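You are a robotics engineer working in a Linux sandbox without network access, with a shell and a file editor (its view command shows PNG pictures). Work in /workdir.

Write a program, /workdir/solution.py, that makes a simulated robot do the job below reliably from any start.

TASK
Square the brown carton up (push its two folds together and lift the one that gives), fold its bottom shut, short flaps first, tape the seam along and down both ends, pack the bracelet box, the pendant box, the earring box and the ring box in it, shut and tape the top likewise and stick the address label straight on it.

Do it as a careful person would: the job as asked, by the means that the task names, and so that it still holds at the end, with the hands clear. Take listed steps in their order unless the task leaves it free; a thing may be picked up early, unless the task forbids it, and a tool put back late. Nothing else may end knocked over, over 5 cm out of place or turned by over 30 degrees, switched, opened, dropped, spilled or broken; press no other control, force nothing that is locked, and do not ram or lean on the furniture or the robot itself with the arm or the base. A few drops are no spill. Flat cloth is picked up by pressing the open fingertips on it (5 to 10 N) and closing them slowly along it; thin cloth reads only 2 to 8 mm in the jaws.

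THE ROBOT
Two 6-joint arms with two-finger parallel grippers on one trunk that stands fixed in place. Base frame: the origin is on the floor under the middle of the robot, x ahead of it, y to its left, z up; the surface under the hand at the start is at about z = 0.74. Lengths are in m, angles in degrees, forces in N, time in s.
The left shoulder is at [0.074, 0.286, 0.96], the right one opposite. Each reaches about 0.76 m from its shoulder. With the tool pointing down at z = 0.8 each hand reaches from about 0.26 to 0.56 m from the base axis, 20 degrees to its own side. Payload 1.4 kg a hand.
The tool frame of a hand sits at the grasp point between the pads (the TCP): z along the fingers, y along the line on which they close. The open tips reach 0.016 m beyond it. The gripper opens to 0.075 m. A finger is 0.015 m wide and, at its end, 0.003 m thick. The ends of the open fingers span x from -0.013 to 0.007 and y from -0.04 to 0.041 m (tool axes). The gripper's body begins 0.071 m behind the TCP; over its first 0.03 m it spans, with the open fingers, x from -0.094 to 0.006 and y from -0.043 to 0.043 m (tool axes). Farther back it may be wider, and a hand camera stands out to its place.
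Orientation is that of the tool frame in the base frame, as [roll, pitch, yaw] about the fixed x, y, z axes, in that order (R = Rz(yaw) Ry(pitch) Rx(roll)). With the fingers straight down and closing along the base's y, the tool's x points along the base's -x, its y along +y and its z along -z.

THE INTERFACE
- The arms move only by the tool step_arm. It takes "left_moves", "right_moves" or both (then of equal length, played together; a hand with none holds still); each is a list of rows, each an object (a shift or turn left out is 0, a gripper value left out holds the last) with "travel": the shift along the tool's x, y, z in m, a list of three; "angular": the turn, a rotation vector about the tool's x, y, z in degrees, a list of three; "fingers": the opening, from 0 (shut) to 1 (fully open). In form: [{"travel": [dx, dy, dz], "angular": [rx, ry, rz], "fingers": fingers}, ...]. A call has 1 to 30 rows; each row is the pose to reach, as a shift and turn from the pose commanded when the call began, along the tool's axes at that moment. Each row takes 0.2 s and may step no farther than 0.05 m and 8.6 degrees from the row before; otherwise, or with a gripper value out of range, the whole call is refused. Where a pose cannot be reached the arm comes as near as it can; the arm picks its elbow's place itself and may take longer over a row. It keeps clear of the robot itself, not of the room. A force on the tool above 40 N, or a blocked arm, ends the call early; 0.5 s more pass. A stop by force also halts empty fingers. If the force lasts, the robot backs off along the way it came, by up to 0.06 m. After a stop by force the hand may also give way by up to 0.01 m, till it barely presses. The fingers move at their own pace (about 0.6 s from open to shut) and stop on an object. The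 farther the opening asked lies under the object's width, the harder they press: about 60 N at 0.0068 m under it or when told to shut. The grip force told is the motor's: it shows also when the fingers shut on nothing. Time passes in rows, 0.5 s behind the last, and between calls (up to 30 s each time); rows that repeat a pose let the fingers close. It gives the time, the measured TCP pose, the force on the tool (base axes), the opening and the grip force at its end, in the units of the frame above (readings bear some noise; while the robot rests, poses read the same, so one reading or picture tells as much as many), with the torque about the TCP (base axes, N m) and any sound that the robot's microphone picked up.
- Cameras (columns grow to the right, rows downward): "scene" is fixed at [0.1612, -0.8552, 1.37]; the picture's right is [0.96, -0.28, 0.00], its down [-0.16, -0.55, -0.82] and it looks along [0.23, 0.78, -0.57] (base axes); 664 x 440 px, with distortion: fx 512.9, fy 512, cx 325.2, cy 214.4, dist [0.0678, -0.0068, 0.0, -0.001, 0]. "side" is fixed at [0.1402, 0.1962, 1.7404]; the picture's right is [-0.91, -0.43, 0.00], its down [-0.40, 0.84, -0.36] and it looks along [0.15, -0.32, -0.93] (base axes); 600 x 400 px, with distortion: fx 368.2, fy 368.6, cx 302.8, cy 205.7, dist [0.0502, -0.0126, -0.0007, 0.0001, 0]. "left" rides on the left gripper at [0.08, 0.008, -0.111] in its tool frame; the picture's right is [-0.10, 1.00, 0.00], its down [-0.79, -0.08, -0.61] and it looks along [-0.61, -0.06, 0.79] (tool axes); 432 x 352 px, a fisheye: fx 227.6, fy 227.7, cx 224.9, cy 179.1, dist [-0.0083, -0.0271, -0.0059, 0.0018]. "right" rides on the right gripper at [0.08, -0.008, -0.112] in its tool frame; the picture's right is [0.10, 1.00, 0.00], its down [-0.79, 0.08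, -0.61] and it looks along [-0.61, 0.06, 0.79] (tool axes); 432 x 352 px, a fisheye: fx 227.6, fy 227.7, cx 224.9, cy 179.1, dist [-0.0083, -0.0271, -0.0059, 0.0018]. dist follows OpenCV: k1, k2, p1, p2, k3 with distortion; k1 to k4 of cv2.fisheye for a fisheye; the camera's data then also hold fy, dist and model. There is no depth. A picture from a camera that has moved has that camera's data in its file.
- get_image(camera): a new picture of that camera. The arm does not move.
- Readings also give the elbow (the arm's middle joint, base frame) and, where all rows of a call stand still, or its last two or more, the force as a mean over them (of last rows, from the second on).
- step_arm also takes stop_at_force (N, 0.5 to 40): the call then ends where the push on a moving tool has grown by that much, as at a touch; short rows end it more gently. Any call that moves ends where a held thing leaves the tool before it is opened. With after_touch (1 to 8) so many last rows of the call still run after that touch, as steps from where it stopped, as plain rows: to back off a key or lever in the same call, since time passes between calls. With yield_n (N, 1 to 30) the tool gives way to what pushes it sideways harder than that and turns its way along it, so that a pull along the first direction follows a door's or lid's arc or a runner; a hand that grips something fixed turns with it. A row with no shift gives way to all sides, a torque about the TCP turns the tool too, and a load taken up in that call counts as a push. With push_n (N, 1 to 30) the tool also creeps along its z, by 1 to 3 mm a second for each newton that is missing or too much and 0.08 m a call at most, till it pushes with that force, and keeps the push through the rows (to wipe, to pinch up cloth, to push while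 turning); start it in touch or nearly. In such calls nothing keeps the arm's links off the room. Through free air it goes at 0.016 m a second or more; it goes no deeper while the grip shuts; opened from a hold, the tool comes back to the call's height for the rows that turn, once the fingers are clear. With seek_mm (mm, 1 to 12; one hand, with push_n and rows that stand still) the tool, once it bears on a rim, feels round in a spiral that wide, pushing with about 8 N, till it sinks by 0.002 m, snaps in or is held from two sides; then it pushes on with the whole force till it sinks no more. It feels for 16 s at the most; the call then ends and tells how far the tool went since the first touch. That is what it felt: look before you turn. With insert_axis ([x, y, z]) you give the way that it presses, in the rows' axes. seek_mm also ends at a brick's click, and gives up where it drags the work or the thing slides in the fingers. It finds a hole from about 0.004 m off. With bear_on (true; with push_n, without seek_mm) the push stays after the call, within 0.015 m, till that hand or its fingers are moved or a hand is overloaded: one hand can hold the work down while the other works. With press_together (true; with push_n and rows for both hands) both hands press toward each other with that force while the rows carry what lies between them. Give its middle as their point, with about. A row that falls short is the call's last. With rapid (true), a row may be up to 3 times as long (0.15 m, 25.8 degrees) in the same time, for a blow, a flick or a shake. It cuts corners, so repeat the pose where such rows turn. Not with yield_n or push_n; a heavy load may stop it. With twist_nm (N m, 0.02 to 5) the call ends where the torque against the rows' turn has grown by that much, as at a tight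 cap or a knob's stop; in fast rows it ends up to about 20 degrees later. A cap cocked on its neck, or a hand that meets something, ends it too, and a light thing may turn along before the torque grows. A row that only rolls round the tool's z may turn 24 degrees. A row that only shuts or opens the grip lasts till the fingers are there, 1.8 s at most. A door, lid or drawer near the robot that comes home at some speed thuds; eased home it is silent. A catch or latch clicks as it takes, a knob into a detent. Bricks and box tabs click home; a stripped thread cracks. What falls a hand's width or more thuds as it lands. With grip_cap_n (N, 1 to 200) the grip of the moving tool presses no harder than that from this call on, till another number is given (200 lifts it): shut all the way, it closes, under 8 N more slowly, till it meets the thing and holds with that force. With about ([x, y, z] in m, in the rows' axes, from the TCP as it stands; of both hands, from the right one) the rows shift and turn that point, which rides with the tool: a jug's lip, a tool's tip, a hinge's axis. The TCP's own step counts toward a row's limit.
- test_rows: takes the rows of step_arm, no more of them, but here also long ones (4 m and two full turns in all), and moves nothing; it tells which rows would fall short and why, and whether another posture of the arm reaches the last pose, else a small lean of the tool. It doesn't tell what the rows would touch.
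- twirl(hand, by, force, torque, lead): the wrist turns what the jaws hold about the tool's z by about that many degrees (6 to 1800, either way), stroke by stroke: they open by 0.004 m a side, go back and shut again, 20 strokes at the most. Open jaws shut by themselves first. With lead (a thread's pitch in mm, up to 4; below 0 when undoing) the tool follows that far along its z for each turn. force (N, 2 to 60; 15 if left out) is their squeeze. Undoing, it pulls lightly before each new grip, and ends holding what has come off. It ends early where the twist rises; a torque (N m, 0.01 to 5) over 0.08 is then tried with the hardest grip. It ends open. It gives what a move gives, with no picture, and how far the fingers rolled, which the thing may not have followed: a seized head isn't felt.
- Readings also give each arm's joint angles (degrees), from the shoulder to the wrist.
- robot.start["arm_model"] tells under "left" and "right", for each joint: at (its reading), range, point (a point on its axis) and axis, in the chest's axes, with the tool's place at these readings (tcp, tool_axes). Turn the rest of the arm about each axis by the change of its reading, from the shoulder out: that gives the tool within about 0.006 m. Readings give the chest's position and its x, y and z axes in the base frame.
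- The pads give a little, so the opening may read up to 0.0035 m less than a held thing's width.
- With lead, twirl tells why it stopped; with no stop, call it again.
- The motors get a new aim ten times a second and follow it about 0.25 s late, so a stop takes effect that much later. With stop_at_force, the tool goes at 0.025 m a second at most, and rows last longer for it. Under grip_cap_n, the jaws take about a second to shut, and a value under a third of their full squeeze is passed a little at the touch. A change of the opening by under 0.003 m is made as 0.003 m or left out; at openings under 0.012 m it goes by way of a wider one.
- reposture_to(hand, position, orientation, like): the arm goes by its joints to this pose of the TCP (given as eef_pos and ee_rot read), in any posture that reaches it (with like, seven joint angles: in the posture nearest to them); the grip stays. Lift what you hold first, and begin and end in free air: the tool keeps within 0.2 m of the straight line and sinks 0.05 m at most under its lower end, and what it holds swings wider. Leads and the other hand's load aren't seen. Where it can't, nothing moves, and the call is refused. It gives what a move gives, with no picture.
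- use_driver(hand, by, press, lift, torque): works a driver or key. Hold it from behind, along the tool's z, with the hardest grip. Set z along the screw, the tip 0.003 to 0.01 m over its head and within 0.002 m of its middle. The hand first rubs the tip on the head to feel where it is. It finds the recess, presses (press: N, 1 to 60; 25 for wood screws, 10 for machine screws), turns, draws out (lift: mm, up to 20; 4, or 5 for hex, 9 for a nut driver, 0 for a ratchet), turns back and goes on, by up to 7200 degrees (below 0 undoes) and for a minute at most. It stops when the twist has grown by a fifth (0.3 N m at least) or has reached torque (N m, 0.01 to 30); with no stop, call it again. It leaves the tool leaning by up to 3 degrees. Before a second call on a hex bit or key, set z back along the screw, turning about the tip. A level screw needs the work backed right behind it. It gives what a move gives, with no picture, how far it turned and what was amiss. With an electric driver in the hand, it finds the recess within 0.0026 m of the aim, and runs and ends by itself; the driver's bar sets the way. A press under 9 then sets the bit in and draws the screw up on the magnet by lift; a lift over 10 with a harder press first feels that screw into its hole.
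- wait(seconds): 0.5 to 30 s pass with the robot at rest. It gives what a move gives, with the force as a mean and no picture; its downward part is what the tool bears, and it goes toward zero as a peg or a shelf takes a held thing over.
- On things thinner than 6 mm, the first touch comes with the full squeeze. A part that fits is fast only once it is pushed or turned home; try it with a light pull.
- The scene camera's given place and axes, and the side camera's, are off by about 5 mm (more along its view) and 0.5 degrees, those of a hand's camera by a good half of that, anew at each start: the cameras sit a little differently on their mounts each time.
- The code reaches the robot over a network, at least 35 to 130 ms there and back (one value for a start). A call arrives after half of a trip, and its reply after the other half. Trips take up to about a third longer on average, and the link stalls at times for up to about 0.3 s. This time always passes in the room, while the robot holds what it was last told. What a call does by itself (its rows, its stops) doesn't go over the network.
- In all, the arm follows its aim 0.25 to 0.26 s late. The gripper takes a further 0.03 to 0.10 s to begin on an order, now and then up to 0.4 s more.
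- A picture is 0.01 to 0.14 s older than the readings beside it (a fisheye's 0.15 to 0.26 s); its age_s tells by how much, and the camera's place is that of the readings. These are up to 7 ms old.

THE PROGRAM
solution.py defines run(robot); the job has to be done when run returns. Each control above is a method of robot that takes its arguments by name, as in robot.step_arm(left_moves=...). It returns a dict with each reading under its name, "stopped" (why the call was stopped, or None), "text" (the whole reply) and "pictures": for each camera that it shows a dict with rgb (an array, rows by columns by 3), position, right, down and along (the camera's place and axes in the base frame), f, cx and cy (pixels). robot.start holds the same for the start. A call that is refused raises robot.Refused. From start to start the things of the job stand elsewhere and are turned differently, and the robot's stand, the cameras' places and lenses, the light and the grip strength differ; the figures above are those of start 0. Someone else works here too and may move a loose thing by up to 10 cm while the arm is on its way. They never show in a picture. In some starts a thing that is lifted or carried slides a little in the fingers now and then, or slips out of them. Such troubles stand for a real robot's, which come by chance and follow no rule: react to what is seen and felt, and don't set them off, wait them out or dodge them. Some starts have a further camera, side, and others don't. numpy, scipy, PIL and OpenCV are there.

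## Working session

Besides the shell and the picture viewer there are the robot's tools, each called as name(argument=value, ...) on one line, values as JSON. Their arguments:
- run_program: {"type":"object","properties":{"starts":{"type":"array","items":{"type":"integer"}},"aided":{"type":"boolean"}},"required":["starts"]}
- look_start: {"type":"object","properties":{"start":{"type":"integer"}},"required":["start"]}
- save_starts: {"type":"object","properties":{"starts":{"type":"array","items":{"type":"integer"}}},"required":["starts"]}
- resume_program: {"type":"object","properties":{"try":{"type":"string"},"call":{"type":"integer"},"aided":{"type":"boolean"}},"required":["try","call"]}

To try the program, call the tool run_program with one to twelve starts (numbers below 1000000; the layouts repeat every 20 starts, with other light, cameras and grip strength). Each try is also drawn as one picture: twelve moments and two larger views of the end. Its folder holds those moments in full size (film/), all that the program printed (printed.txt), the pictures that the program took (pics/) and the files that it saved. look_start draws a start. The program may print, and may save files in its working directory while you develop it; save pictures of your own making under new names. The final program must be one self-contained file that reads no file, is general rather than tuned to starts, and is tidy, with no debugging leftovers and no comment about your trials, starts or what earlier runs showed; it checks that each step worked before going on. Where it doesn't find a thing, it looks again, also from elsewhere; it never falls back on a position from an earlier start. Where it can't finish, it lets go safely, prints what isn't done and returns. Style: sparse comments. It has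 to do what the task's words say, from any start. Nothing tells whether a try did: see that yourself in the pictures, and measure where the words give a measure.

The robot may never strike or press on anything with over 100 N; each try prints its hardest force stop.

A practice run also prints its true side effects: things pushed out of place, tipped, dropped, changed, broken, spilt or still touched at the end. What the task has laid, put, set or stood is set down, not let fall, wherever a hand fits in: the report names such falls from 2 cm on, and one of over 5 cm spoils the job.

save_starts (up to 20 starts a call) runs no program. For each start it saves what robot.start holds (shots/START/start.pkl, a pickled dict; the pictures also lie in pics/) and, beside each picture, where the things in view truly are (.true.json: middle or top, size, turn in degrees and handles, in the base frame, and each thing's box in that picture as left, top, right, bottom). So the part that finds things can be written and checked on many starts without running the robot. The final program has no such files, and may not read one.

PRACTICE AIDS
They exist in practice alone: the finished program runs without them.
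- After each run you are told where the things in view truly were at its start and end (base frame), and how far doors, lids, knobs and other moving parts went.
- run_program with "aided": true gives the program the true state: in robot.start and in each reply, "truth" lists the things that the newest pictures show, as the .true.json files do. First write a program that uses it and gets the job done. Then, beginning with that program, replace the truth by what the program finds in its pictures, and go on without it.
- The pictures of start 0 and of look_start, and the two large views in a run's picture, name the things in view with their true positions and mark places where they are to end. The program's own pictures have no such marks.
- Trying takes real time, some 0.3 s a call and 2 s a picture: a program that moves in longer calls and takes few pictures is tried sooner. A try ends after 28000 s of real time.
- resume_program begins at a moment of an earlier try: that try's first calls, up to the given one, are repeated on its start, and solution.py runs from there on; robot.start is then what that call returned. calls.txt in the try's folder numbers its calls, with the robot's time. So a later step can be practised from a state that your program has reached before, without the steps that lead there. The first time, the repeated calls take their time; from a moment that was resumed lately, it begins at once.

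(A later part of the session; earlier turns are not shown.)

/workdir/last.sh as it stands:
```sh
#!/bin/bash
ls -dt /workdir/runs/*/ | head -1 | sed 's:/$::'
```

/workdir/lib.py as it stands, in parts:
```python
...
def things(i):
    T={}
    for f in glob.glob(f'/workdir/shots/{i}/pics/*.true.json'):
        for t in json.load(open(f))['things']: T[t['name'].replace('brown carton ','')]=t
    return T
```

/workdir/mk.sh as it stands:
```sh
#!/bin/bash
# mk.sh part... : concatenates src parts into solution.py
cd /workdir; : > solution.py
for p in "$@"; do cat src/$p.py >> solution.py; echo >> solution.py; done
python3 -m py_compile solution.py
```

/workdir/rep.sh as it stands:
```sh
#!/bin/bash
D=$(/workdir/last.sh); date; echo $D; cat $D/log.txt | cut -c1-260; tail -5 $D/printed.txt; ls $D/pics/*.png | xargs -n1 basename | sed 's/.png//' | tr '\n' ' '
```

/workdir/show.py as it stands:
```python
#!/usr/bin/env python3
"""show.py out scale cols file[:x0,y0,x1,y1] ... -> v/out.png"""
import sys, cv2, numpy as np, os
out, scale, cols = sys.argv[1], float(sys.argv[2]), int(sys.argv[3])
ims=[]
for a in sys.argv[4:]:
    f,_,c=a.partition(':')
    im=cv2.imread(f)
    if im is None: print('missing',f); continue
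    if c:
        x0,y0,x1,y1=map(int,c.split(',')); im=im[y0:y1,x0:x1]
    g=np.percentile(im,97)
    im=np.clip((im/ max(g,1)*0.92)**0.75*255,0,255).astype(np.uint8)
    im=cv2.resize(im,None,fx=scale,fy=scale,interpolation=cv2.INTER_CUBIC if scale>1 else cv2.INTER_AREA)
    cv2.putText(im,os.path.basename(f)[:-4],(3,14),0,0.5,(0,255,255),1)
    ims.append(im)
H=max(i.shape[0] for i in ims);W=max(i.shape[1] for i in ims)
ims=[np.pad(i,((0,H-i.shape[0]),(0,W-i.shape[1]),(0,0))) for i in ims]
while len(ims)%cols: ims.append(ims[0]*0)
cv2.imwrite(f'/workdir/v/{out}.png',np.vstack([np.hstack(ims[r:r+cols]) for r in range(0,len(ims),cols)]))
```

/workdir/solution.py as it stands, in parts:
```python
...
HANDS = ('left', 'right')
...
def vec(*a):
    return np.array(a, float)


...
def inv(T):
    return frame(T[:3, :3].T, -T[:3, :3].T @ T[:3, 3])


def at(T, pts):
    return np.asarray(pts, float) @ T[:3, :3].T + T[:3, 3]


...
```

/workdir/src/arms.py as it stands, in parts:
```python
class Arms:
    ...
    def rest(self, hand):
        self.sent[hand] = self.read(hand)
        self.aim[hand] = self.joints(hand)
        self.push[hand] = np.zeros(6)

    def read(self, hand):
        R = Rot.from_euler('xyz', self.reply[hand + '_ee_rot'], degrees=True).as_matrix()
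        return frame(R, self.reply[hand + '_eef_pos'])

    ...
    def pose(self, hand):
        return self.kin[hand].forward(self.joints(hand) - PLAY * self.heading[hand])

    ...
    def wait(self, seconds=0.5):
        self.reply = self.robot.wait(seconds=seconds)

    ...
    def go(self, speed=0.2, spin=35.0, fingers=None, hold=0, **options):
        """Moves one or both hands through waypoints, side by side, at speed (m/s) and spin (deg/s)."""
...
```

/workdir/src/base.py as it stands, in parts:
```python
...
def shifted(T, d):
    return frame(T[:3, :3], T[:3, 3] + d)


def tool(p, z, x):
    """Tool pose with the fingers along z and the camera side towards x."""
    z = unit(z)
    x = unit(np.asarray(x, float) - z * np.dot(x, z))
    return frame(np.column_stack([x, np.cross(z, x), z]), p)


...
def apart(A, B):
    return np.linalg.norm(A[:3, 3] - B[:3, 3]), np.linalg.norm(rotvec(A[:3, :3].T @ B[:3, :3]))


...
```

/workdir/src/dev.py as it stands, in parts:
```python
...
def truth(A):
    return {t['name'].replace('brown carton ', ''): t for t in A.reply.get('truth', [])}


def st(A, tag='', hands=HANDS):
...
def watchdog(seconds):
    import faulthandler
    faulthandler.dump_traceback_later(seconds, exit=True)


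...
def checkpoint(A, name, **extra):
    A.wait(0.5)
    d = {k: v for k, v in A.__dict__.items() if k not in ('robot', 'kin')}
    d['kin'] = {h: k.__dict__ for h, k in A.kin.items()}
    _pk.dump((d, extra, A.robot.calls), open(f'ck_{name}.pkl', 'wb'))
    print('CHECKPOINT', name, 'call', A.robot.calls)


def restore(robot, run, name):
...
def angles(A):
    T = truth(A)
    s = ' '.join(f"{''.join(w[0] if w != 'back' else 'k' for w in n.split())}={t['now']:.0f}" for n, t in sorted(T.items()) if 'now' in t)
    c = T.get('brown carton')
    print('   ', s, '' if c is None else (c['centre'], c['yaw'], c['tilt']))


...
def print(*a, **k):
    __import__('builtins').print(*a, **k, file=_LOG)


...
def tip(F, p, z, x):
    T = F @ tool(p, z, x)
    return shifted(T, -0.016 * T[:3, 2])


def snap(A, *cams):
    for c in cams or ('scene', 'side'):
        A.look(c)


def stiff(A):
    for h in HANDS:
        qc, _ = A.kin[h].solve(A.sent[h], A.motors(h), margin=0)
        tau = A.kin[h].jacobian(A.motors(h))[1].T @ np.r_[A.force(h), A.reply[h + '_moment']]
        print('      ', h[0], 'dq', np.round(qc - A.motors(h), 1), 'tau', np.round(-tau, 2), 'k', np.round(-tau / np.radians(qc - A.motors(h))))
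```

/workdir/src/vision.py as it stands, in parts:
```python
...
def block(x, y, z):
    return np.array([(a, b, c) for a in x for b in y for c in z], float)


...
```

View /workdir/start0/pics/000_scene.png

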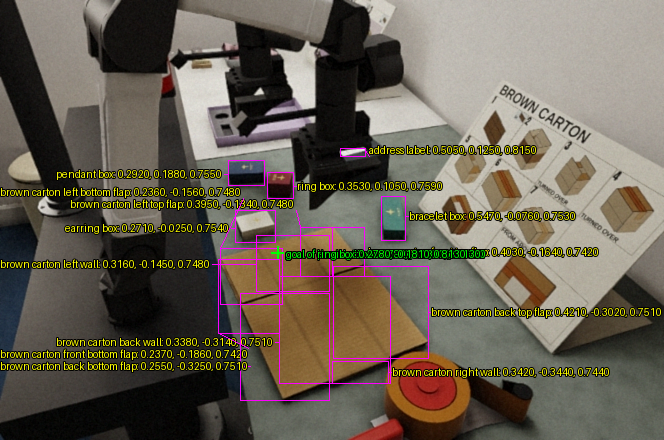

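```bash
cd /workdir && ls runs; ls runs/008*/ runs/008*/pics; cat runs/008*/log.txt | cut -c1-250; python3 - <<'E'
exec(open('lib.py').read())
for k,v in things(8).items(): print(k, {a:b for a,b in v.items() if a not in('name','box')})
E
```

```text
002_start0
003_start0
004_start13
004_start36
004_start8
005_start16
005_start7
005_start8
006_start8
007_start8
008_start8
runs/008_start8/:
calls.txt
ck_sq.pkl
film
film.png
log.txt
pics
printed.txt
solution.py

runs/008_start8/pics:
056_right.json
056_right.png
057_left.json
057_left.png
058_side.json
058_side.png
[60.1] down stop=None | l p[ 0.403 -0.051  0.76 ] lag[-1  3  7] 0.7d F[1 1 8] w0.0 | r p[ 0.409 -0.425  0.761] lag[-2  1  6] 0.4d F[0 0 7] w0.0
[62.0] touch stop=None | l p[ 0.406 -0.06   0.762] lag[ 3 -1 10] 0.9d F[-8 19  4] w0.0 | r p[ 0.408 -0.407  0.76 ] lag[-3  4  4] 1.8d F[  2 -15   1] w0.0
    kw=178 fbf=0 lbf=0 ltf=0 lw=2 rbf=-0 rtf=-0 rw=2 ([0.416, -0.164, 0.742], -90.0, 0)
       l dq [ 2.1  1.4 -2.6 -8.1 -4.5  2.5] tau [ 3.44 -1.49 -5.65 -4.15 -1.07  0.84] k [ 95. -59. 123.  29.  14.  19.]
       r dq [ 3.  -0.   2.1  4.  -7.1  3.4] tau [ 4.85  2.16  3.54  1.91 -1.78  0.71] k [   91. -3121.    95.    28.    14.    12.]
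[63.9] lift stop=None | l p[ 0.407 -0.06   0.763] lag[ 4 -2 10] 1.1d F[-9 21  5] w0.0 | r p[ 0.409 -0.406  0.766] lag[-2  5 -3] 1.8d F[  3 -17  -4] w0.0
    kw=178 fbf=0 lbf=0 ltf=0 lw=2 rbf=-0 rtf=-0 rw=2 ([0.416, -0.164, 0.743], -90.0, 1)
[66.0] f20 stop=stopped in row 5 (left hand): the arm was blocked (hand on something outside); the commanded pose is now the measured one | l p[ 0.406 -0.059  0.763] lag[1 0 1] 0.3d F[0 2 2] w0.0 | r p[ 0.41  -0.41   0.771] lag[ 0 -2 -1] 0.4d F[ 1 -1
    kw=178 fbf=0 lbf=0 ltf=0 lw=2 rbf=-0 rtf=-0 rw=2 ([0.416, -0.164, 0.745], -90.0, 2)
[68.4] f25 stop=stopped in row 6 (left hand): the arm was blocked (hand on something outside); the commanded pose is now the measured one | l p[ 0.405 -0.058  0.762] lag[0 1 1] 0.1d F[-1  1  2] w0.0 | r p[ 0.411 -0.408  0.776] lag[ 1 -1 -1] 0.4d F[ 0
    kw=178 fbf=0 lbf=0 ltf=0 lw=2 rbf=-0 rtf=-0 rw=2 ([0.416, -0.164, 0.746], -90.0, 2)
[70.8] f30 stop=stopped in row 7 (left hand): the arm was blocked (hand on something outside); the commanded pose is now the measured one | l p[ 0.406 -0.058  0.763] lag[1 2 1] 0.3d F[-1  0  0] w0.0 | r p[ 0.409 -0.407  0.776] lag[-1  0  0] 0.3d F[ 1
    kw=178 fbf=0 lbf=0 ltf=0 lw=2 rbf=-0 rtf=-0 rw=2 ([0.416, -0.164, 0.746], -90.0, 2)
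       l dq [ 0.  -0.   0.1 -0.1 -0.1 -0.1] tau [-0.09 -0.24 -0.34 -0.23  0.07  0.01] k [-422.  290. -193.   96.  -46.   -7.]
       r dq [-0.   0.1 -0.   0.1 -0.  -0.1] tau [ 1.18  0.52  0.96  0.58 -0.49  0.19] k [-141953.     370.   -1357.     491.    2145.    -164.]
[74.0] f35 stop=stopped in row 12 (left hand): the arm was blocked (hand on something outside); the commanded pose is now the measured one | l p[ 0.404 -0.059  0.763] lag[1 2 1] 0.5d F[-5  7 -2] w0.0 | r p[ 0.409 -0.408  0.775] lag[-1  1  0] 0.4d F[ 
    kw=178 fbf=0 lbf=0 ltf=0 lw=2 rbf=-0 rtf=-0 rw=2 ([0.415, -0.165, 0.746], -90.0, 2)
CHECKPOINT sq call 46
brown carton {'centre': [0.415, -0.17, 0.742], 'size': [0.2, 0.096, 0.004], 'yaw': -90.0, 'tilt': 0, 'foot_top_z': [0.74, 0.743]}
bracelet box {'centre': [0.6, -0.24, 0.753], 'size': [0.12, 0.042, 0.026], 'yaw': -88.0, 'tilt': 0, 'foot_top_z': [0.74, 0.766]}
inside {'top': [0.373, -0.17, 0.813], 'size': [0.188, 0.128], 'yaw': -90.0}
pendant box {'centre': [0.588, -0.088, 0.755], 'size': [0.056, 0.08, 0.03], 'yaw': -180.0, 'tilt': 0, 'foot_top_z': [0.74, 0.77]}
earring box {'centre': [0.335, 0.187, 0.754], 'size': [0.052, 0.066, 0.028], 'yaw': 80.0, 'tilt': 0, 'foot_top_z': [0.74, 0.768]}
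ring box {'centre': [0.381, 0.097, 0.759], 'size': [0.05, 0.05, 0.038], 'yaw': 13.0, 'tilt': 0, 'foot_top_z': [0.74, 0.778]}
address label {'centre': [0.548, 0.035, 0.815], 'size': [0.06, 0.1, 0.0], 'yaw': -90.0, 'tilt': 0, 'foot_top_z': [0.814, 0.816]}
care box {'centre': [0.425, 0.405, 0.755], 'size': [0.2, 0.26, 0.03], 'yaw': -90.0, 'tilt': 0, 'foot_top_z': [0.74, 0.77]}
left bottom flap {'centre': [0.335, -0.14, 0.748], 'handles': [[0.308, -0.162, 0.749]], 'moves': 'turns', 'axis': [0.0, -1.0, 0.03], 'pivot': [0.371, -0.14, 0.748], 'now': 0.0, 'shut_open': [90.0, 0.0]}
front bottom flap {'centre': [0.331, -0.17, 0.742], 'handles': [[0.304, -0.138, 0.742]], 'moves': 'turns', 'axis': [0.0, 1.0, 0.0], 'pivot': [0.367, -0.17, 0.742], 'now': 0.0, 'shut_open': [90.0, 0.0]}
left wall {'centre': [0.415, -0.14, 0.748], 'moves': 'turns', 'axis': [-1.0, 0.0, 0.0], 'pivot': [0.415, -0.21, 0.749], 'now': 2.0, 'shut_open': [90.0, 0.0]}
back bottom flap {'centre': [0.331, -0.31, 0.751], 'handles': [[0.304, -0.342, 0.751]], 'moves': 'turns', 'axis': [0.0, -1.0, 0.0], 'pivot': [0.367, -0.31, 0.751], 'now': 0.0, 'shut_open': [90.0, 0.0]}
right bottom flap {'centre': [0.335, -0.34, 0.744], 'handles': [[0.308, -0.318, 0.743]], 'moves': 'turns', 'axis': [0.0, 1.0, -0.03], 'pivot': [0.371, -0.34, 0.744], 'now': -0.0, 'shut_open': [90.0, 0.0]}
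back wall {'centre': [0.415, -0.31, 0.751], 'moves': 'turns', 'axis': [-1.0, 0.0, 0.0], 'pivot': [0.415, -0.41, 0.749], 'now': 178.0, 'shut_open': [90.0, 0.0]}
left top flap {'centre': [0.495, -0.14, 0.748], 'handles': [[0.522, -0.14, 0.748]], 'moves': 'turns', 'axis': [0.0, 1.0, -0.03], 'pivot': [0.459, -0.14, 0.748], 'now': 0.0, 'shut_open': [90.0, 0.0]}
right wall {'centre': [0.415, -0.34, 0.744], 'moves': 'turns', 'axis': [-1.0, 0.0, 0.0], 'pivot': [0.415, -0.27, 0.743], 'now': 2.0, 'shut_open': [90.0, 0.0]}
```

```bash
cd /workdir && ./show.py a 2 2 runs/008_start8/pics/056_right.png runs/008_start8/pics/057_left.png && cat runs/008_start8/calls.txt | tail -14 | cut -c1-200
```

```text
33 52.2 s step_arm
34 54.0 s wait
35 58.3 s step_arm
36 60.1 s step_arm
37 62.0 s step_arm
38 63.9 s step_arm
39 66.0 s step_arm
40 68.4 s step_arm
41 70.8 s step_arm
42 74.0 s step_arm
43 74.1 s get_image
44 74.2 s get_image
45 74.4 s get_image
46 75.5 s wait
```

View /workdir/v/a.png

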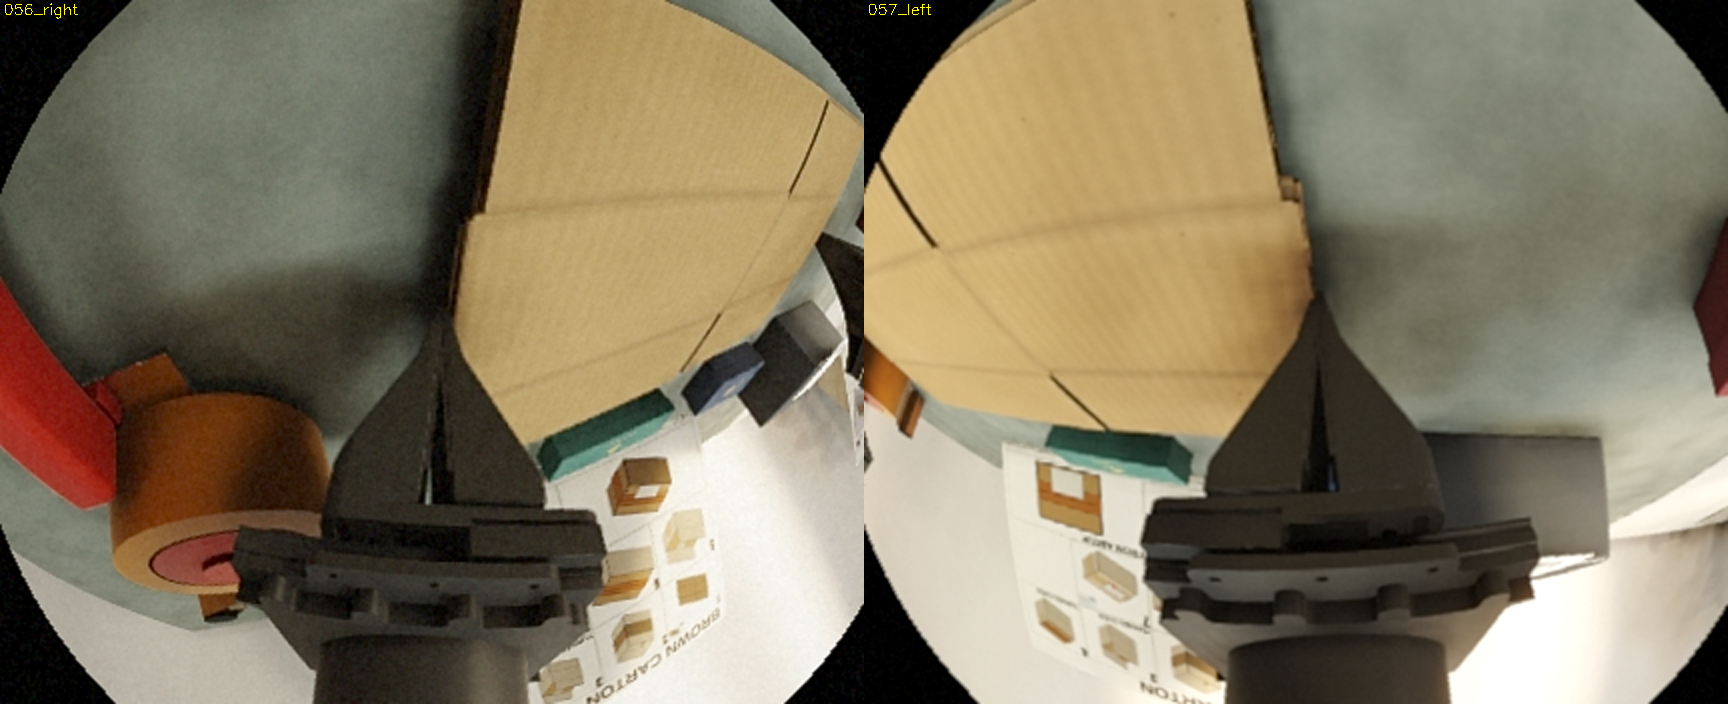

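```bash
cd /workdir && cat > src/x.py <<'E'
def run(robot):
    watchdog(500)
    A,e=restore(robot,'005_start8','cal'); F=e['F']; a=F[:3,0]
    def opened():
        T=truth(A)
        return any(T[k]['now']>5 for k in ('left wall','right wall') if k in T)
    first=True
    for name,zl,zr,hc in (('tip40',(0.6,0.4,-1),(-0.8,0.3,-1),0.007),('vert',(0.3,0.4,-1),(-0.2,0.3,-1),0.0)):
        L=lambda a,z,b=-0.0: tip(F,(a,b,z),zl,-Y)
        R=lambda a,z,b=-0.0: tip(F,(a,b,z),zr,-Y)
        if first: A.go(left=[L(-0.11,0.16),L(-0.11,0.03)],right=[R(0.255,0.16),R(0.255,0.03)],fingers=0,hold=1)
        first=False
        A.go(left=L(-0.108,-0.002),right=R(0.255,hc),speed=0.04,hold=1); st(A,name+' down')
        A.go(left=L(-0.104,-0.002),right=R(0.242,hc),speed=0.02,hold=2,push=dict(left=a*8,right=-a*8)); st(A,'touch'); angles(A)
        for f in (16,22,28):
            s=A.go(left=L(-0.104,-0.002),right=R(0.242,hc+0.012),speed=0.02,hold=3,push=dict(left=a*f,right=-a*f)); st(A,f'f{f}'); angles(A)
            if s or opened(): break
        if opened(): break
        A.go(left=L(-0.104,-0.002),right=R(0.242,hc),speed=0.02,hold=2,push=dict(left=a*3,right=-a*3)); st(A,'relax'); angles(A)
        A.go(left=L(-0.104,-0.002),right=[R(0.242,hc+0.02)],speed=0.005,hold=8,push_n=30,press_together=True); st(A,'together'); angles(A); print(A.reply['text'])
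        if opened(): break
        A.rest('left'); A.rest('right')
        A.wait(); st(A,'after')
        A.go(left=L(-0.11,0.02),right=R(0.255,0.02),speed=0.05,hold=2); st(A,'off'); angles(A)
    snap(A,'right','left','side')
E
./mk.sh base arms vision survey dev x
```

```text
(no output)
```

resume_program(try="005_start8", call=34, aided=true)

```text
start 8: the program ran to its end; ended at 99 s after 22 calls; force stops 0; side effects: parcel is still touched; parcel right is still touched; picture: runs/009_start8/film.png
truly, at the start (base frame, m): brown carton middle [0.415, -0.17, 0.742], turned -90.0 degrees; bracelet box middle [0.6, -0.24, 0.753], turned -88.0 degrees; brown carton inside top [0.373, -0.17, 0.813], turned -90.0 degrees; pendant box middle [0.588, -0.088, 0.755], turned -180.0 degrees; earring box middle [0.335, 0.187, 0.754], turned 80.0 degrees; ring box middle [0.381, 0.097, 0.759], turned 13.0 degrees; address label middle [0.548, 0.035, 0.815], turned -90.0 degrees; care box middle [0.425, 0.405, 0.755], turned -90.0 degrees; brown carton left bottom flap middle [0.335, -0.14, 0.748], turned to 0.0 degrees (shut 90.0, open 0.0); brown carton front bottom flap middle [0.331, -0.17, 0.742], turned to 0.0 degrees (shut 90.0, open 0.0); brown carton left wall middle [0.415, -0.14, 0.748], turned to 2.0 degrees (shut 90.0, open 0.0); brown carton back bottom flap middle [0.331, -0.31, 0.751], turned to 0.0 degrees (shut 90.0, open 0.0); brown carton right bottom flap middle [0.335, -0.34, 0.744], turned to -0.0 degrees (shut 90.0, open 0.0); brown carton back wall middle [0.415, -0.31, 0.751], turned to 178.0 degrees (shut 90.0, open 0.0); brown carton left top flap middle [0.495, -0.14, 0.748], turned to 0.0 degrees (shut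 90.0, open 0.0); brown carton right wall middle [0.415, -0.34, 0.744], turned to 2.0 degrees (shut 90.0, open 0.0)
truly, at the end (base frame, m): brown carton middle [0.406, -0.164, 0.743], turned -86.0 degrees; bracelet box middle [0.6, -0.24, 0.753], turned -88.0 degrees; brown carton inside top [0.365, -0.166, 0.815], turned -86.0 degrees; pendant box middle [0.588, -0.088, 0.755], turned -180.0 degrees; earring box middle [0.335, 0.187, 0.754], turned 80.0 degrees; ring box middle [0.381, 0.097, 0.759], turned 13.0 degrees; address label middle [0.548, 0.035, 0.815], turned -90.0 degrees; brown carton right wall middle [0.416, -0.333, 0.746], turned to 2.0 degrees (shut 90.0, open 0.0); brown carton left wall middle [0.404, -0.133, 0.749], turned to 2.0 degrees (shut 90.0, open 0.0); brown carton left top flap middle [0.484, -0.129, 0.748], turned to 0.0 degrees (shut 90.0, open 0.0); brown carton right bottom flap middle [0.337, -0.338, 0.746], turned to 0.1 degrees (shut 90.0, open 0.0); brown carton back wall middle [0.415, -0.303, 0.752], turned to 178.0 degrees (shut 90.0, open 0.0); brown carton left bottom flap middle [0.324, -0.138, 0.75], turned to 0.0 degrees (shut 90.0, open 0.0); brown carton front top flap middle [0.49, -0.158, 0.742], turned to 0.2 degrees (shut 90.0, open 0.0); brown carton back bottom flap middle [0.331, -0.308, 0.753], turned to 0.0 degrees (shut 90.0, open 0.0); red tape gun middle [0.45, -0.536, 0.769], turned 1.0 degrees
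truly, parts that move: brown carton left bottom flap turns from 90 (shut) to 0 (open) degrees: 0 at the start, 0 to 0 on the way, 0 at the end; brown carton front bottom flap turns from 90 (shut) to 0 (open) degrees: 0 at the start, 0 to 0.1 on the way, 0.1 at the end; brown carton left wall turns from 90 (shut) to 0 (open) degrees: 2 at the start, 2 to 2.1 on the way, 2 at the end; brown carton back bottom flap turns from 90 (shut) to 0 (open) degrees: 0 at the start, 0 to 0 on the way, 0 at the end; brown carton right bottom flap turns from 90 (shut) to 0 (open) degrees: -0 at the start, -0 to 0.1 on the way, 0.1 at the end; brown carton back wall turns from 90 (shut) to 0 (open) degrees: 178 at the start, 178 to 178 on the way, 178 at the end; brown carton left top flap turns from 90 (shut) to 0 (open) degrees: 0 at the start, 0 to 0 on the way, 0 at the end; brown carton right wall turns from 90 (shut) to 0 (open) degrees: 2 at the start, 2 to 2 on the way, 2 at the end
```

```bash
cd /workdir && ./rep.sh
```

```text
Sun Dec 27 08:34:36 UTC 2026
/workdir/runs/009_start8
[60.1] tip40 down stop=None | l p[ 0.401 -0.043  0.757] lag[-3  6  6] 1.1d F[-1  5 11] w0.0 | r p[ 0.411 -0.423  0.772] lag[-1  7 13] 2.4d F[0 1 8] w0.0
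[62.1] touch stop=None | l p[ 0.402 -0.07   0.765] lag[ -2 -17  14] 2.8d F[-5  7  3] w0.0 | r p[ 0.411 -0.399  0.767] lag[-1 18  8] 4.1d F[ 3 -7  1] w0.0
    kbf=0 ktf=0 kw=178 lbf=0 ltf=0 lw=2 rbf=0 rtf=0 rw=2 ([0.414, -0.182, 0.745], -89.0, 2)
[64.0] f16 stop=None | l p[ 0.397 -0.096  0.781] lag[ -6 -43  30] 8.4d F[-5  5  2] w0.0 | r p[ 0.405 -0.371  0.778] lag[-6 46  7] 9.7d F[ 4 -5 -3] w0.0
    kbf=0 ktf=0 kw=178 lbf=0 ltf=0 lw=2 rbf=0 rtf=0 rw=2 ([0.413, -0.19, 0.742], -89.0, 0)
[65.4] f22 stop=None | l p[ 0.389 -0.115  0.792] lag[-14 -62  41] 12.1d F[-4  4  0] w0.0 | r p[ 0.403 -0.353  0.785] lag[-8 63 14] 13.5d F[ 2 -3 -2] w0.0
    kbf=0 ktf=0 kw=178 fbf=-0 lbf=0 lw=2 rbf=0 rtf=0 rw=2 ([0.413, -0.19, 0.742], -89.0, 0)
[66.9] f28 stop=None | l p[ 0.383 -0.133  0.805] lag[-20 -80  54] 16.3d F[-2  5  0] w0.0 | r p[ 0.402 -0.337  0.793] lag[-9 80 22] 17.2d F[ 2 -2  0] w0.0
    kbf=0 ktf=0 kw=178 fbf=-0 lbf=0 lw=2 rbf=0 rtf=0 rw=2 ([0.413, -0.19, 0.742], -89.0, 0)
[68.5] relax stop=None | l p[ 0.411 -0.079  0.771] lag[  7 -26  20] 5.2d F[-1 -1  2] w0.0 | r p[ 0.402 -0.378  0.767] lag[-9 39  8] 9.8d F[-3  7  4] w0.0
    kbf=0 ktf=0 kw=178 lbf=0 ltf=0 lw=2 rbf=0 rtf=0 rw=2 ([0.413, -0.193, 0.745], -89.0, 2)
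[74.8] together stop=None | l p[ 0.417 -0.141  0.767] lag[ 14 -88  16] 3.6d F[-6 10  4] w0.0 | r p[ 0.407 -0.323  0.778] lag[-4 94 -1] 3.9d F[ 5 -5 -4] w0.0
    kbf=0 ktf=0 kw=178 fbf=0 lbf=0 ltf=0 lw=2 rbf=0 rw=2 ([0.417, -0.234, 0.742], -91.0, 0)
time: 74.8
left_eef_pos: [0.4147, -0.1639, 0.7806]
left_ee_rot: [-139.7, 20.0, -166.1]
left_ft_force: [-5.9, 10.1, 3.7]
left_mean force: [-6.2, 9.63, 3.89]
left_moment: [-0.14, -0.04, -0.09]
left_grip_width: 0.0
left_finger_force: 38.1
left_joint angles: [47.7, 53.3, 0.0, 86.9, -4.3, 85.5, 56.0]
left_elbow: [0.216, 0.1281, 1.1181]
right_eef_pos: [0.4064, -0.3249, 0.777]
right_ee_rot: [136.6, 5.6, 168.7]
right_ft_force: [5.1, -4.9, -4.3]
right_mean force: [4.74, -4.96, -4.0]
right_moment: [0.09, -0.01, 0.05]
right_grip_width: 0.0
right_finger_force: 38.3
right_joint angles: [-21.9, 44.5, 0.0, 102.5, 37.5, 46.5, -14.7]
right_elbow: [0.25, -0.377, 1.148]
left joints allow a turn about the tool's z of: [180.0, -60.0]
right joints allow a turn about the tool's z of: [140.0, -100.0]
chest position: [-0.0, -0.0001, 0.9601]
chest axes: [[1.0, 0.0, 0.0], [0.0, 1.0, 0.0], [0.0, 0.0, 1.0]]
[76.0] after stop=None | l p[ 0.417 -0.142  0.768] lag[0 0 1] 0.4d F[-7 10  3] w0.0 | r p[ 0.407 -0.323  0.778] lag[ 0 -2 -1] 0.5d F[ 5 -5 -4] w0.0
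[79.2] off stop=None | l p[ 0.395 -0.053  0.761] lag[ -8  -6 -12] 1.3d F[ 5 -6 -4] w0.0 | r p[ 0.416 -0.429  0.783] lag[ 4  1 11] 1.6d F[-6  8  2] w0.0
    kw=178 ftf=0 lbf=0 ltf=0 lw=2 rbf=0 rtf=-0 rw=2 ([0.403, -0.172, 0.742], -86.0, 0)
[80.9] vert down stop=None | l p[ 0.405 -0.058  0.76 ] lag[ 3 -5  8] 0.5d F[-7 10  9] w0.0 | r p[ 0.41  -0.42   0.762] lag[-1  3  7] 0.2d F[ 6 -4 -2] w0.0
[82.7] touch stop=None | l p[ 0.405 -0.06   0.761] lag[ 2 -4  9] 0.6d F[-6 14  7] w0.0 | r p[ 0.41  -0.407  0.761] lag[0 3 6] 0.7d F[  6 -10  -1] w0.0
    kbf=0 kw=178 ftf=0 lbf=0 ltf=0 lw=2 rbf=0 rtf=-0 rw=2 ([0.404, -0.166, 0.742], -87.0, 0)
[84.6] f16 stop=None | l p[ 0.405 -0.063  0.762] lag[ 2 -6 10] 0.6d F[-6 19  6] w0.0 | r p[ 0.413 -0.405  0.769] lag[3 5 2] 1.2d F[  1 -13  -3] w0.0
    kbf=0 kw=178 ftf=0 lbf=0 ltf=0 lw=2 rbf=0 rtf=-0 rw=2 ([0.405, -0.166, 0.744], -86.0, 1)
[86.0] f22 stop=None | l p[ 0.406 -0.064  0.764] lag[ 3 -8 11] 0.6d F[-4 22  3] w0.0 | r p[ 0.414 -0.403  0.769] lag[3 7 2] 1.2d F[  0 -17  -3] w0.0
    kbf=0 kw=178 ftf=0 lbf=0 ltf=0 lw=2 rbf=0 rtf=-0 rw=2 ([0.406, -0.166, 0.744], -86.0, 1)
[87.4] f28 stop=None | l p[ 0.406 -0.066  0.764] lag[ 3 -9 12] 0.6d F[-2 24  4] w0.0 | r p[ 0.416 -0.402  0.77 ] lag[6 8 3] 1.7d F[  0 -21  -3] w0.0
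    kbf=0 kw=178 ftf=0 lbf=0 ltf=0 lw=2 rbf=0 rtf=-0 rw=2 ([0.406, -0.166, 0.744], -86.0, 2)
[89.2] relax stop=None | l p[ 0.405 -0.06   0.761] lag[ 2 -3  9] 1.6d F[0 5 8] w0.0 | r p[ 0.418 -0.408  0.764] lag[8 2 9] 2.5d F[-2 -1  3] w0.0
    kbf=0 kw=178 ftf=0 lbf=0 ltf=0 lw=2 rbf=0 rtf=-0 rw=2 ([0.406, -0.166, 0.742], -85.0, 0)
[95.4] together stop=None | l p[ 0.407 -0.064  0.761] lag[ 4 -8  8] 16.7d F[-8 24 13] w0.0 | r p[ 0.428 -0.398  0.785] lag[18 11 10] 16.0d F[  1 -18  -3] w0.0
    kbf=0 kw=178 ftf=0 lbf=0 ltf=0 lw=2 rbf=0 rtf=-0 rw=2 ([0.411, -0.165, 0.749], -84.0, 4)
time: 95.4
left_eef_pos: [0.4099, -0.0893, 0.7648]
left_ee_rot: [-175.4, 22.1, -174.9]
left_ft_force: [-7.8, 24.5, 13.4]
left_mean force: [-8.57, 24.46, 14.26]
left_moment: [0.12, 0.1, -0.06]
left_grip_width: 0.0
left_finger_force: 38.2
left_joint angles: [49.1, 58.1, 0.0, 67.6, 37.3, 104.9, 51.1]
left_elbow: [0.22, 0.1149, 1.1001]
right_eef_pos: [0.427, -0.4014, 0.7823]
right_ee_rot: [-177.4, 21.1, 174.4]
right_ft_force: [0.9, -18.1, -3.0]
right_mean force: [1.12, -18.35, -3.03]
right_moment: [-0.01, -0.02, 0.19]
right_grip_width: 0.0
right_finger_force: 37.9
right_joint angles: [-14.8, 28.8, 0.0, 117.2, 12.8, 89.2, -8.6]
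right_elbow: [0.2021, -0.337, 1.191]
left joints allow a turn about the tool's z of: [180.0, -60.0]
right joints allow a turn about the tool's z of: [120.0, -120.0]
chest position: [-0.0002, -0.0001, 0.9601]
chest axes: [[1.0, 0.0, 0.0003], [0.0, 1.0, 0.0], [-0.0003, 0.0, 1.0]]
[96.5] after stop=None | l p[ 0.408 -0.065  0.761] lag[ 2 -1  1] 0.5d F[-9 24 13] w0.0 | r p[ 0.429 -0.398  0.786] lag[1 0 0] 0.5d F[  1 -18  -4] w0.0
[98.3] off stop=None | l p[ 0.405 -0.059  0.758] lag[  3  -8 -16] 2.8d F[-1 11 20] w0.0 | r p[ 0.413 -0.402  0.763] lag[  3  21 -12] 2.6d F[-5 -6  1] w0.0
    kbf=0 kw=178 ftf=0 lbf=0 ltf=0 lw=2 rbf=0 rtf=0 rw=2 ([0.406, -0.164, 0.743], -86.0, 1)
070_right 071_left 072_side 
```

```bash
cd /workdir && cat > src/x.py <<'E'
def run(robot):
    watchdog(500)
    A,e=restore(robot,'005_start8','cal'); F=e['F']; a=F[:3,0]
    def opened():
        T=truth(A)
        return any(T[k]['now']>5 for k in ('left wall','right wall') if k in T)
    zl,zr=(0.1,0.35,-1),(-0.5,0.25,-1)
    L=lambda a,z,b=-0.0: tip(F,(a,b,z),zl,-Y)
    R=lambda a,z,b=-0.0: tip(F,(a,b,z),zr,-Y)
    A.go(left=[L(-0.11,0.16),L(-0.11,0.03)],right=[R(0.255,0.16),R(0.255,0.03)],fingers=0,hold=1)
    A.go(left=L(-0.108,-0.004),right=R(0.255,-0.002),speed=0.04,hold=1); st(A,'down')
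    A.go(left=L(-0.104,-0.004),right=R(0.24,-0.002),speed=0.02,hold=2,push=dict(left=a*8,right=-a*8)); st(A,'touch'); angles(A)
    for f,z in ((18,0.0),(28,0.01),(34,0.02),(40,0.025),(46,0.03),(52,0.03)):
        s=A.go(left=L(-0.104,-0.004),right=R(0.24,z),speed=0.02,hold=3,push=dict(left=a*f,right=-a*f)); st(A,f'f{f}'); angles(A); stiff(A)
        print('   cmd', [np.round(apart(A.sent[h],A.read(h)),3) for h in HANDS])
        if s or opened(): break
    snap(A,'right','left','side')
E
./mk.sh base arms vision survey dev x
```

```text
(no output)
```

resume_program(try="005_start8", call=34, aided=true)

```text
start 8: the program ran to its end; ended at 66 s after 8 calls; force stops 0; side effects: parcel right is still touched; parcel left is still touched; picture: runs/010_start8/film.png
truly, at the start (base frame, m): brown carton middle [0.415, -0.17, 0.742], turned -90.0 degrees; bracelet box middle [0.6, -0.24, 0.753], turned -88.0 degrees; brown carton inside top [0.373, -0.17, 0.813], turned -90.0 degrees; pendant box middle [0.588, -0.088, 0.755], turned -180.0 degrees; earring box middle [0.335, 0.187, 0.754], turned 80.0 degrees; ring box middle [0.381, 0.097, 0.759], turned 13.0 degrees; address label middle [0.548, 0.035, 0.815], turned -90.0 degrees; care box middle [0.425, 0.405, 0.755], turned -90.0 degrees; brown carton left bottom flap middle [0.335, -0.14, 0.748], turned to 0.0 degrees (shut 90.0, open 0.0); brown carton front bottom flap middle [0.331, -0.17, 0.742], turned to 0.0 degrees (shut 90.0, open 0.0); brown carton left wall middle [0.415, -0.14, 0.748], turned to 2.0 degrees (shut 90.0, open 0.0); brown carton back bottom flap middle [0.331, -0.31, 0.751], turned to 0.0 degrees (shut 90.0, open 0.0); brown carton right bottom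 flap middle [0.335, -0.34, 0.744], turned to -0.0 degrees (shut 90.0, open 0.0); brown carton back wall middle [0.415, -0.31, 0.751], turned to 178.0 degrees (shut 90.0, open 0.0); brown carton left top flap middle [0.495, -0.14, 0.748], turned to 0.0 degrees (shut 90.0, open 0.0); brown carton right wall middle [0.415, -0.34, 0.744], turned to 2.0 degrees (shut 90.0, open 0.0)
truly, at the end (base frame, m): brown carton middle [0.408, -0.163, 0.742], turned -87.0 degrees; bracelet box middle [0.6, -0.24, 0.753], turned -88.0 degrees; brown carton inside top [0.366, -0.165, 0.814], turned -87.0 degrees; pendant box middle [0.588, -0.088, 0.755], turned -180.0 degrees; earring box middle [0.335, 0.187, 0.754], turned 80.0 degrees; ring box middle [0.381, 0.097, 0.759], turned 13.0 degrees; address label middle [0.548, 0.035, 0.815], turned -90.0 degrees; brown carton left wall middle [0.407, -0.133, 0.748], turned to 2.0 degrees (shut 90.0, open 0.0); brown carton right wall middle [0.417, -0.333, 0.744], turned to 2.0 degrees (shut 90.0, open 0.0); brown carton left bottom flap middle [0.327, -0.137, 0.748], turned to 0.0 degrees (shut 90.0, open 0.0); brown carton back wall middle [0.416, -0.303, 0.751], turned to 178.0 degrees (shut 90.0, open 0.0); brown carton right bottom flap middle [0.338, -0.337, 0.744], turned to -0.0 degrees (shut 90.0, open 0.0); brown carton left top flap middle [0.486, -0.129, 0.748], turned to 0.0 degrees (shut 90.0, open 0.0); red tape gun middle [0.449, -0.523, 0.769], turned 5.0 degrees; brown carton front bottom flap middle [0.324, -0.168, 0.742], turned to 0.0 degrees (shut 90.0, open 0.0); brown carton back bottom flap middle [0.332, -0.307, 0.751], turned to 0.0 degrees (shut 90.0, open 0.0)
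truly, parts that move: brown carton left bottom flap turns from 90 (shut) to 0 (open) degrees: 0 at the start, 0 to 0 on the way, 0 at the end; brown carton front bottom flap turns from 90 (shut) to 0 (open) degrees: 0 at the start, 0 to 0 on the way, 0 at the end; brown carton left wall turns from 90 (shut) to 0 (open) degrees: 2 at the start, 2 to 2 on the way, 2 at the end; brown carton back bottom flap turns from 90 (shut) to 0 (open) degrees: 0 at the start, 0 to 0 on the way, 0 at the end; brown carton right bottom flap turns from 90 (shut) to 0 (open) degrees: -0 at the start, -0 to -0 on the way, -0 at the end; brown carton back wall turns from 90 (shut) to 0 (open) degrees: 178 at the start, 178 to 178 on the way, 178 at the end; brown carton left top flap turns from 90 (shut) to 0 (open) degrees: 0 at the start, 0 to 0 on the way, 0 at the end; brown carton right wall turns from 90 (shut) to 0 (open) degrees: 2 at the start, 2 to 2 on the way, 2 at the end
```

```bash
cd /workdir && ./rep.sh
```

```text
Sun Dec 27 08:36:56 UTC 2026
/workdir/runs/010_start8
[60.1] down stop=None | l p[ 0.403 -0.052  0.76 ] lag[-1  3  9] 0.5d F[1 1 8] w0.0 | r p[ 0.41  -0.426  0.761] lag[-2  0  9] 0.2d F[-1  0  8] w0.0
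[62.0] touch stop=None | l p[ 0.404 -0.065  0.762] lag[ 1 -5 11] 1.0d F[-7 15  3] w0.0 | r p[ 0.412 -0.414  0.76 ] lag[ 1 -3  8] 0.9d F[ -1 -11   4] w0.0
    kw=178 fbf=0 lbf=0 ltf=0 lw=2 rbf=-0 rtf=-0 rw=2 ([0.415, -0.169, 0.742], -90.0, 0)
[63.5] f18 stop=None | l p[ 0.404 -0.067  0.763] lag[ 0 -7 12] 1.1d F[-6 18  2] w0.0 | r p[ 0.411 -0.411  0.76 ] lag[0 1 6] 1.1d F[ -2 -17   4] w0.0
    kw=178 fbf=0 lbf=0 ltf=0 lw=2 rbf=-0 rtf=-0 rw=2 ([0.414, -0.169, 0.742], -90.0, 0)
       l dq [ 3.2  0.5 -3.2 -6.9 -7.6  3.4] tau [ 3.95 -2.3  -5.39 -3.78 -1.49  0.86] k [  71. -243.   96.   31.   11.   14.]
       r dq [ 4.4  1.1  2.2  3.5 -9.7  3.4] tau [ 6.07  2.76  3.03  1.2  -2.1   0.65] k [ 79. 139.  78.  19.  12.  11.]
   cmd [array([ 0.075, 13.429]), array([ 0.066, 13.101])]
[65.9] f28 stop=stopped in row 6 (left hand): the arm was blocked (hand on something outside); the commanded pose is now the measured one | l p[ 0.392 -0.059  0.763] lag[1 0 1] 0.3d F[0 2 0] w0.0 | r p[ 0.419 -0.409  0.76 ] lag[ 0 -2 -1] 0.4d F[ 1 -1  0] w0.0
    kw=178 fbf=0 lbf=0 ltf=0 lw=2 rbf=-0 rtf=-0 rw=2 ([0.408, -0.163, 0.742], -87.0, 0)
       l dq [ 0.  -0.1  0.1 -0.   0.   0.1] tau [ 0.73 -0.18 -0.53 -0.35 -0.18  0.06] k [12901.   143.  -261.  1264. -1591.    37.]
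       r dq [-0.  -0.   0.1  0.   0.  -0. ] tau [ 0.23  0.1   0.38  0.32 -0.13  0.06] k [ -864.  -543.   402.  4144.  -214. -1347.]
   cmd [array([0., 0.]), array([0., 0.])]
052_right 053_left 054_side 
```

```bash
cd /workdir && ./show.py a 5 2 runs/008_start8/pics/056_right.png:180,70,290,200 runs/008_start8/pics/057_left.png:170,60,280,190 runs/010_start8/pics/052_right.png:180,70,290,200 runs/010_start8/pics/053_left.png:170,60,280,190
```

```text
(no output)
```

View /workdir/v/a.png

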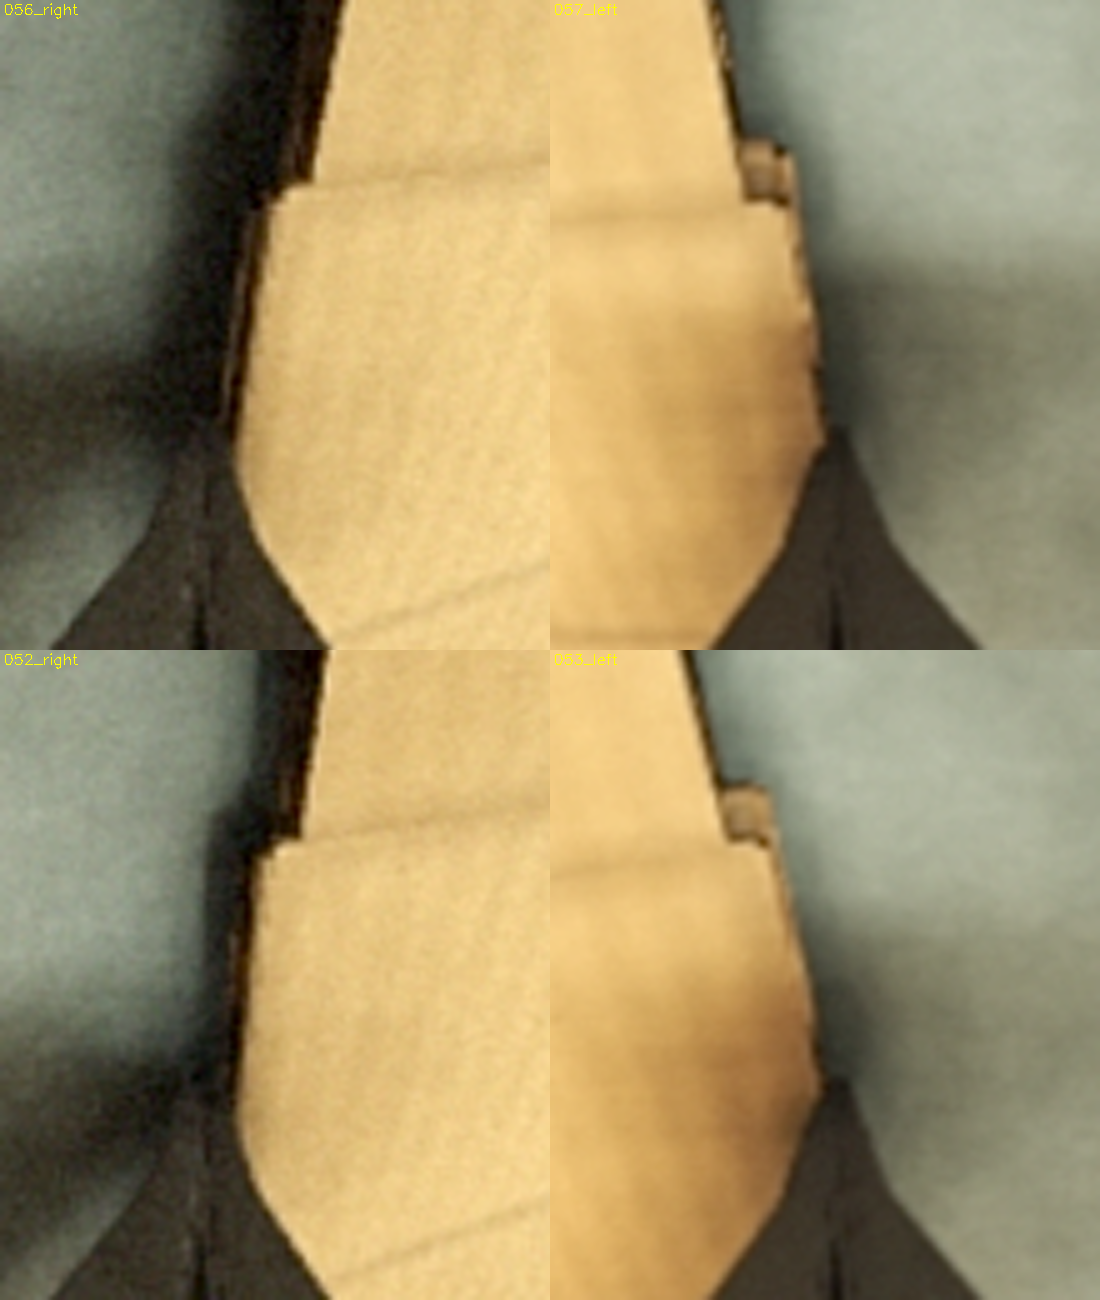

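```bash
cd /workdir
cat > src/x.py <<'E'
CORN=block((-0.005,0.007),(-0.0025,0.0025),(0.016,))
def run(robot):
    watchdog(500)
    A,e=restore(robot,'005_start8','cal'); F=e['F']; a=F[:3,0]
    def opened():
        T=truth(A)
        return any(T[k]['now']>5 for k in ('left wall','right wall') if k in T)
    zl,zr=(0.45,0.35,-1),(-0.45,0.3,-1)
    TL,TR=tool((0,0,0),zl,(-0.25,-1,0)),tool((0,0,0),zr,(0.25,-1,0))
    cl=CORN[np.argmax(at(TL,CORN)[:,0])]; cr=CORN[np.argmin(at(TR,CORN)[:,0])]
    print(at(TL,CORN)-at(TL,cl),at(TR,CORN)-at(TR,cr))
    L=lambda a,z,b=-0.015: F@shifted(TL,vec(a,b,z)-at(TL,cl))
    R=lambda a,z,b=-0.015: F@shifted(TR,vec(a,b,z)-at(TR,cr))
    def where(tag):
        p={h:at(inv(F)@A.pose(h),c) for h,c in (('left',cl),('right',cr))}
        st(A,tag); print('      corners',np.round(p['left']*1000,1),np.round(p['right']*1000,1)); return p
    A.go(left=[L(-0.112,0.16),L(-0.112,0.03)],right=[R(0.255,0.16),R(0.255,0.03)],fingers=0,hold=1); where('above')
    A.go(left=L(-0.112,-0.004),right=R(0.252,-0.004),speed=0.03,hold=1); p=where('down')
    low=lambda T,c:(at(T,CORN)[:,2].min()-at(T,c)[2])
    zl0=p['left'][2]+low(TL,cl); zr0=p['right'][2]+low(TR,cr); print('table',zl0,zr0)
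    hl,hr=zl0+0.003,zr0+0.0085
    dl=dr=0
    for al,ar in ((-0.110,0.250),(-0.107,0.247),(-0.104,0.244),(-0.101,0.241),(-0.097,0.237)):
        A.go(left=L(al,hl+dl),right=R(ar,hr+dr),speed=0.02,hold=1); p=where('adv')
        dl+=0.7*(hl-p['left'][2]); dr+=0.7*(hr-p['right'][2])
    angles(A)
    for f,z in ((8,0.0),(16,0.004),(20,0.012),(20,0.022)):
        s=A.go(left=L(-0.1,hl),right=R(0.24,hr+z),speed=0.02,hold=3,push=dict(left=a*f,right=-a*f)); where(f'f{f}'); angles(A)
        if s or opened(): break
    snap(A,'right','left')
    if not opened():
        A.go(left=L(-0.1,hl),right=R(0.24,hr+0.03),speed=0.004,hold=10,push_n=30,press_together=True); where('together'); angles(A)
    checkpoint(A,'sq',F=F)
E
./mk.sh base arms vision survey dev x
```

```text
(no output)
```

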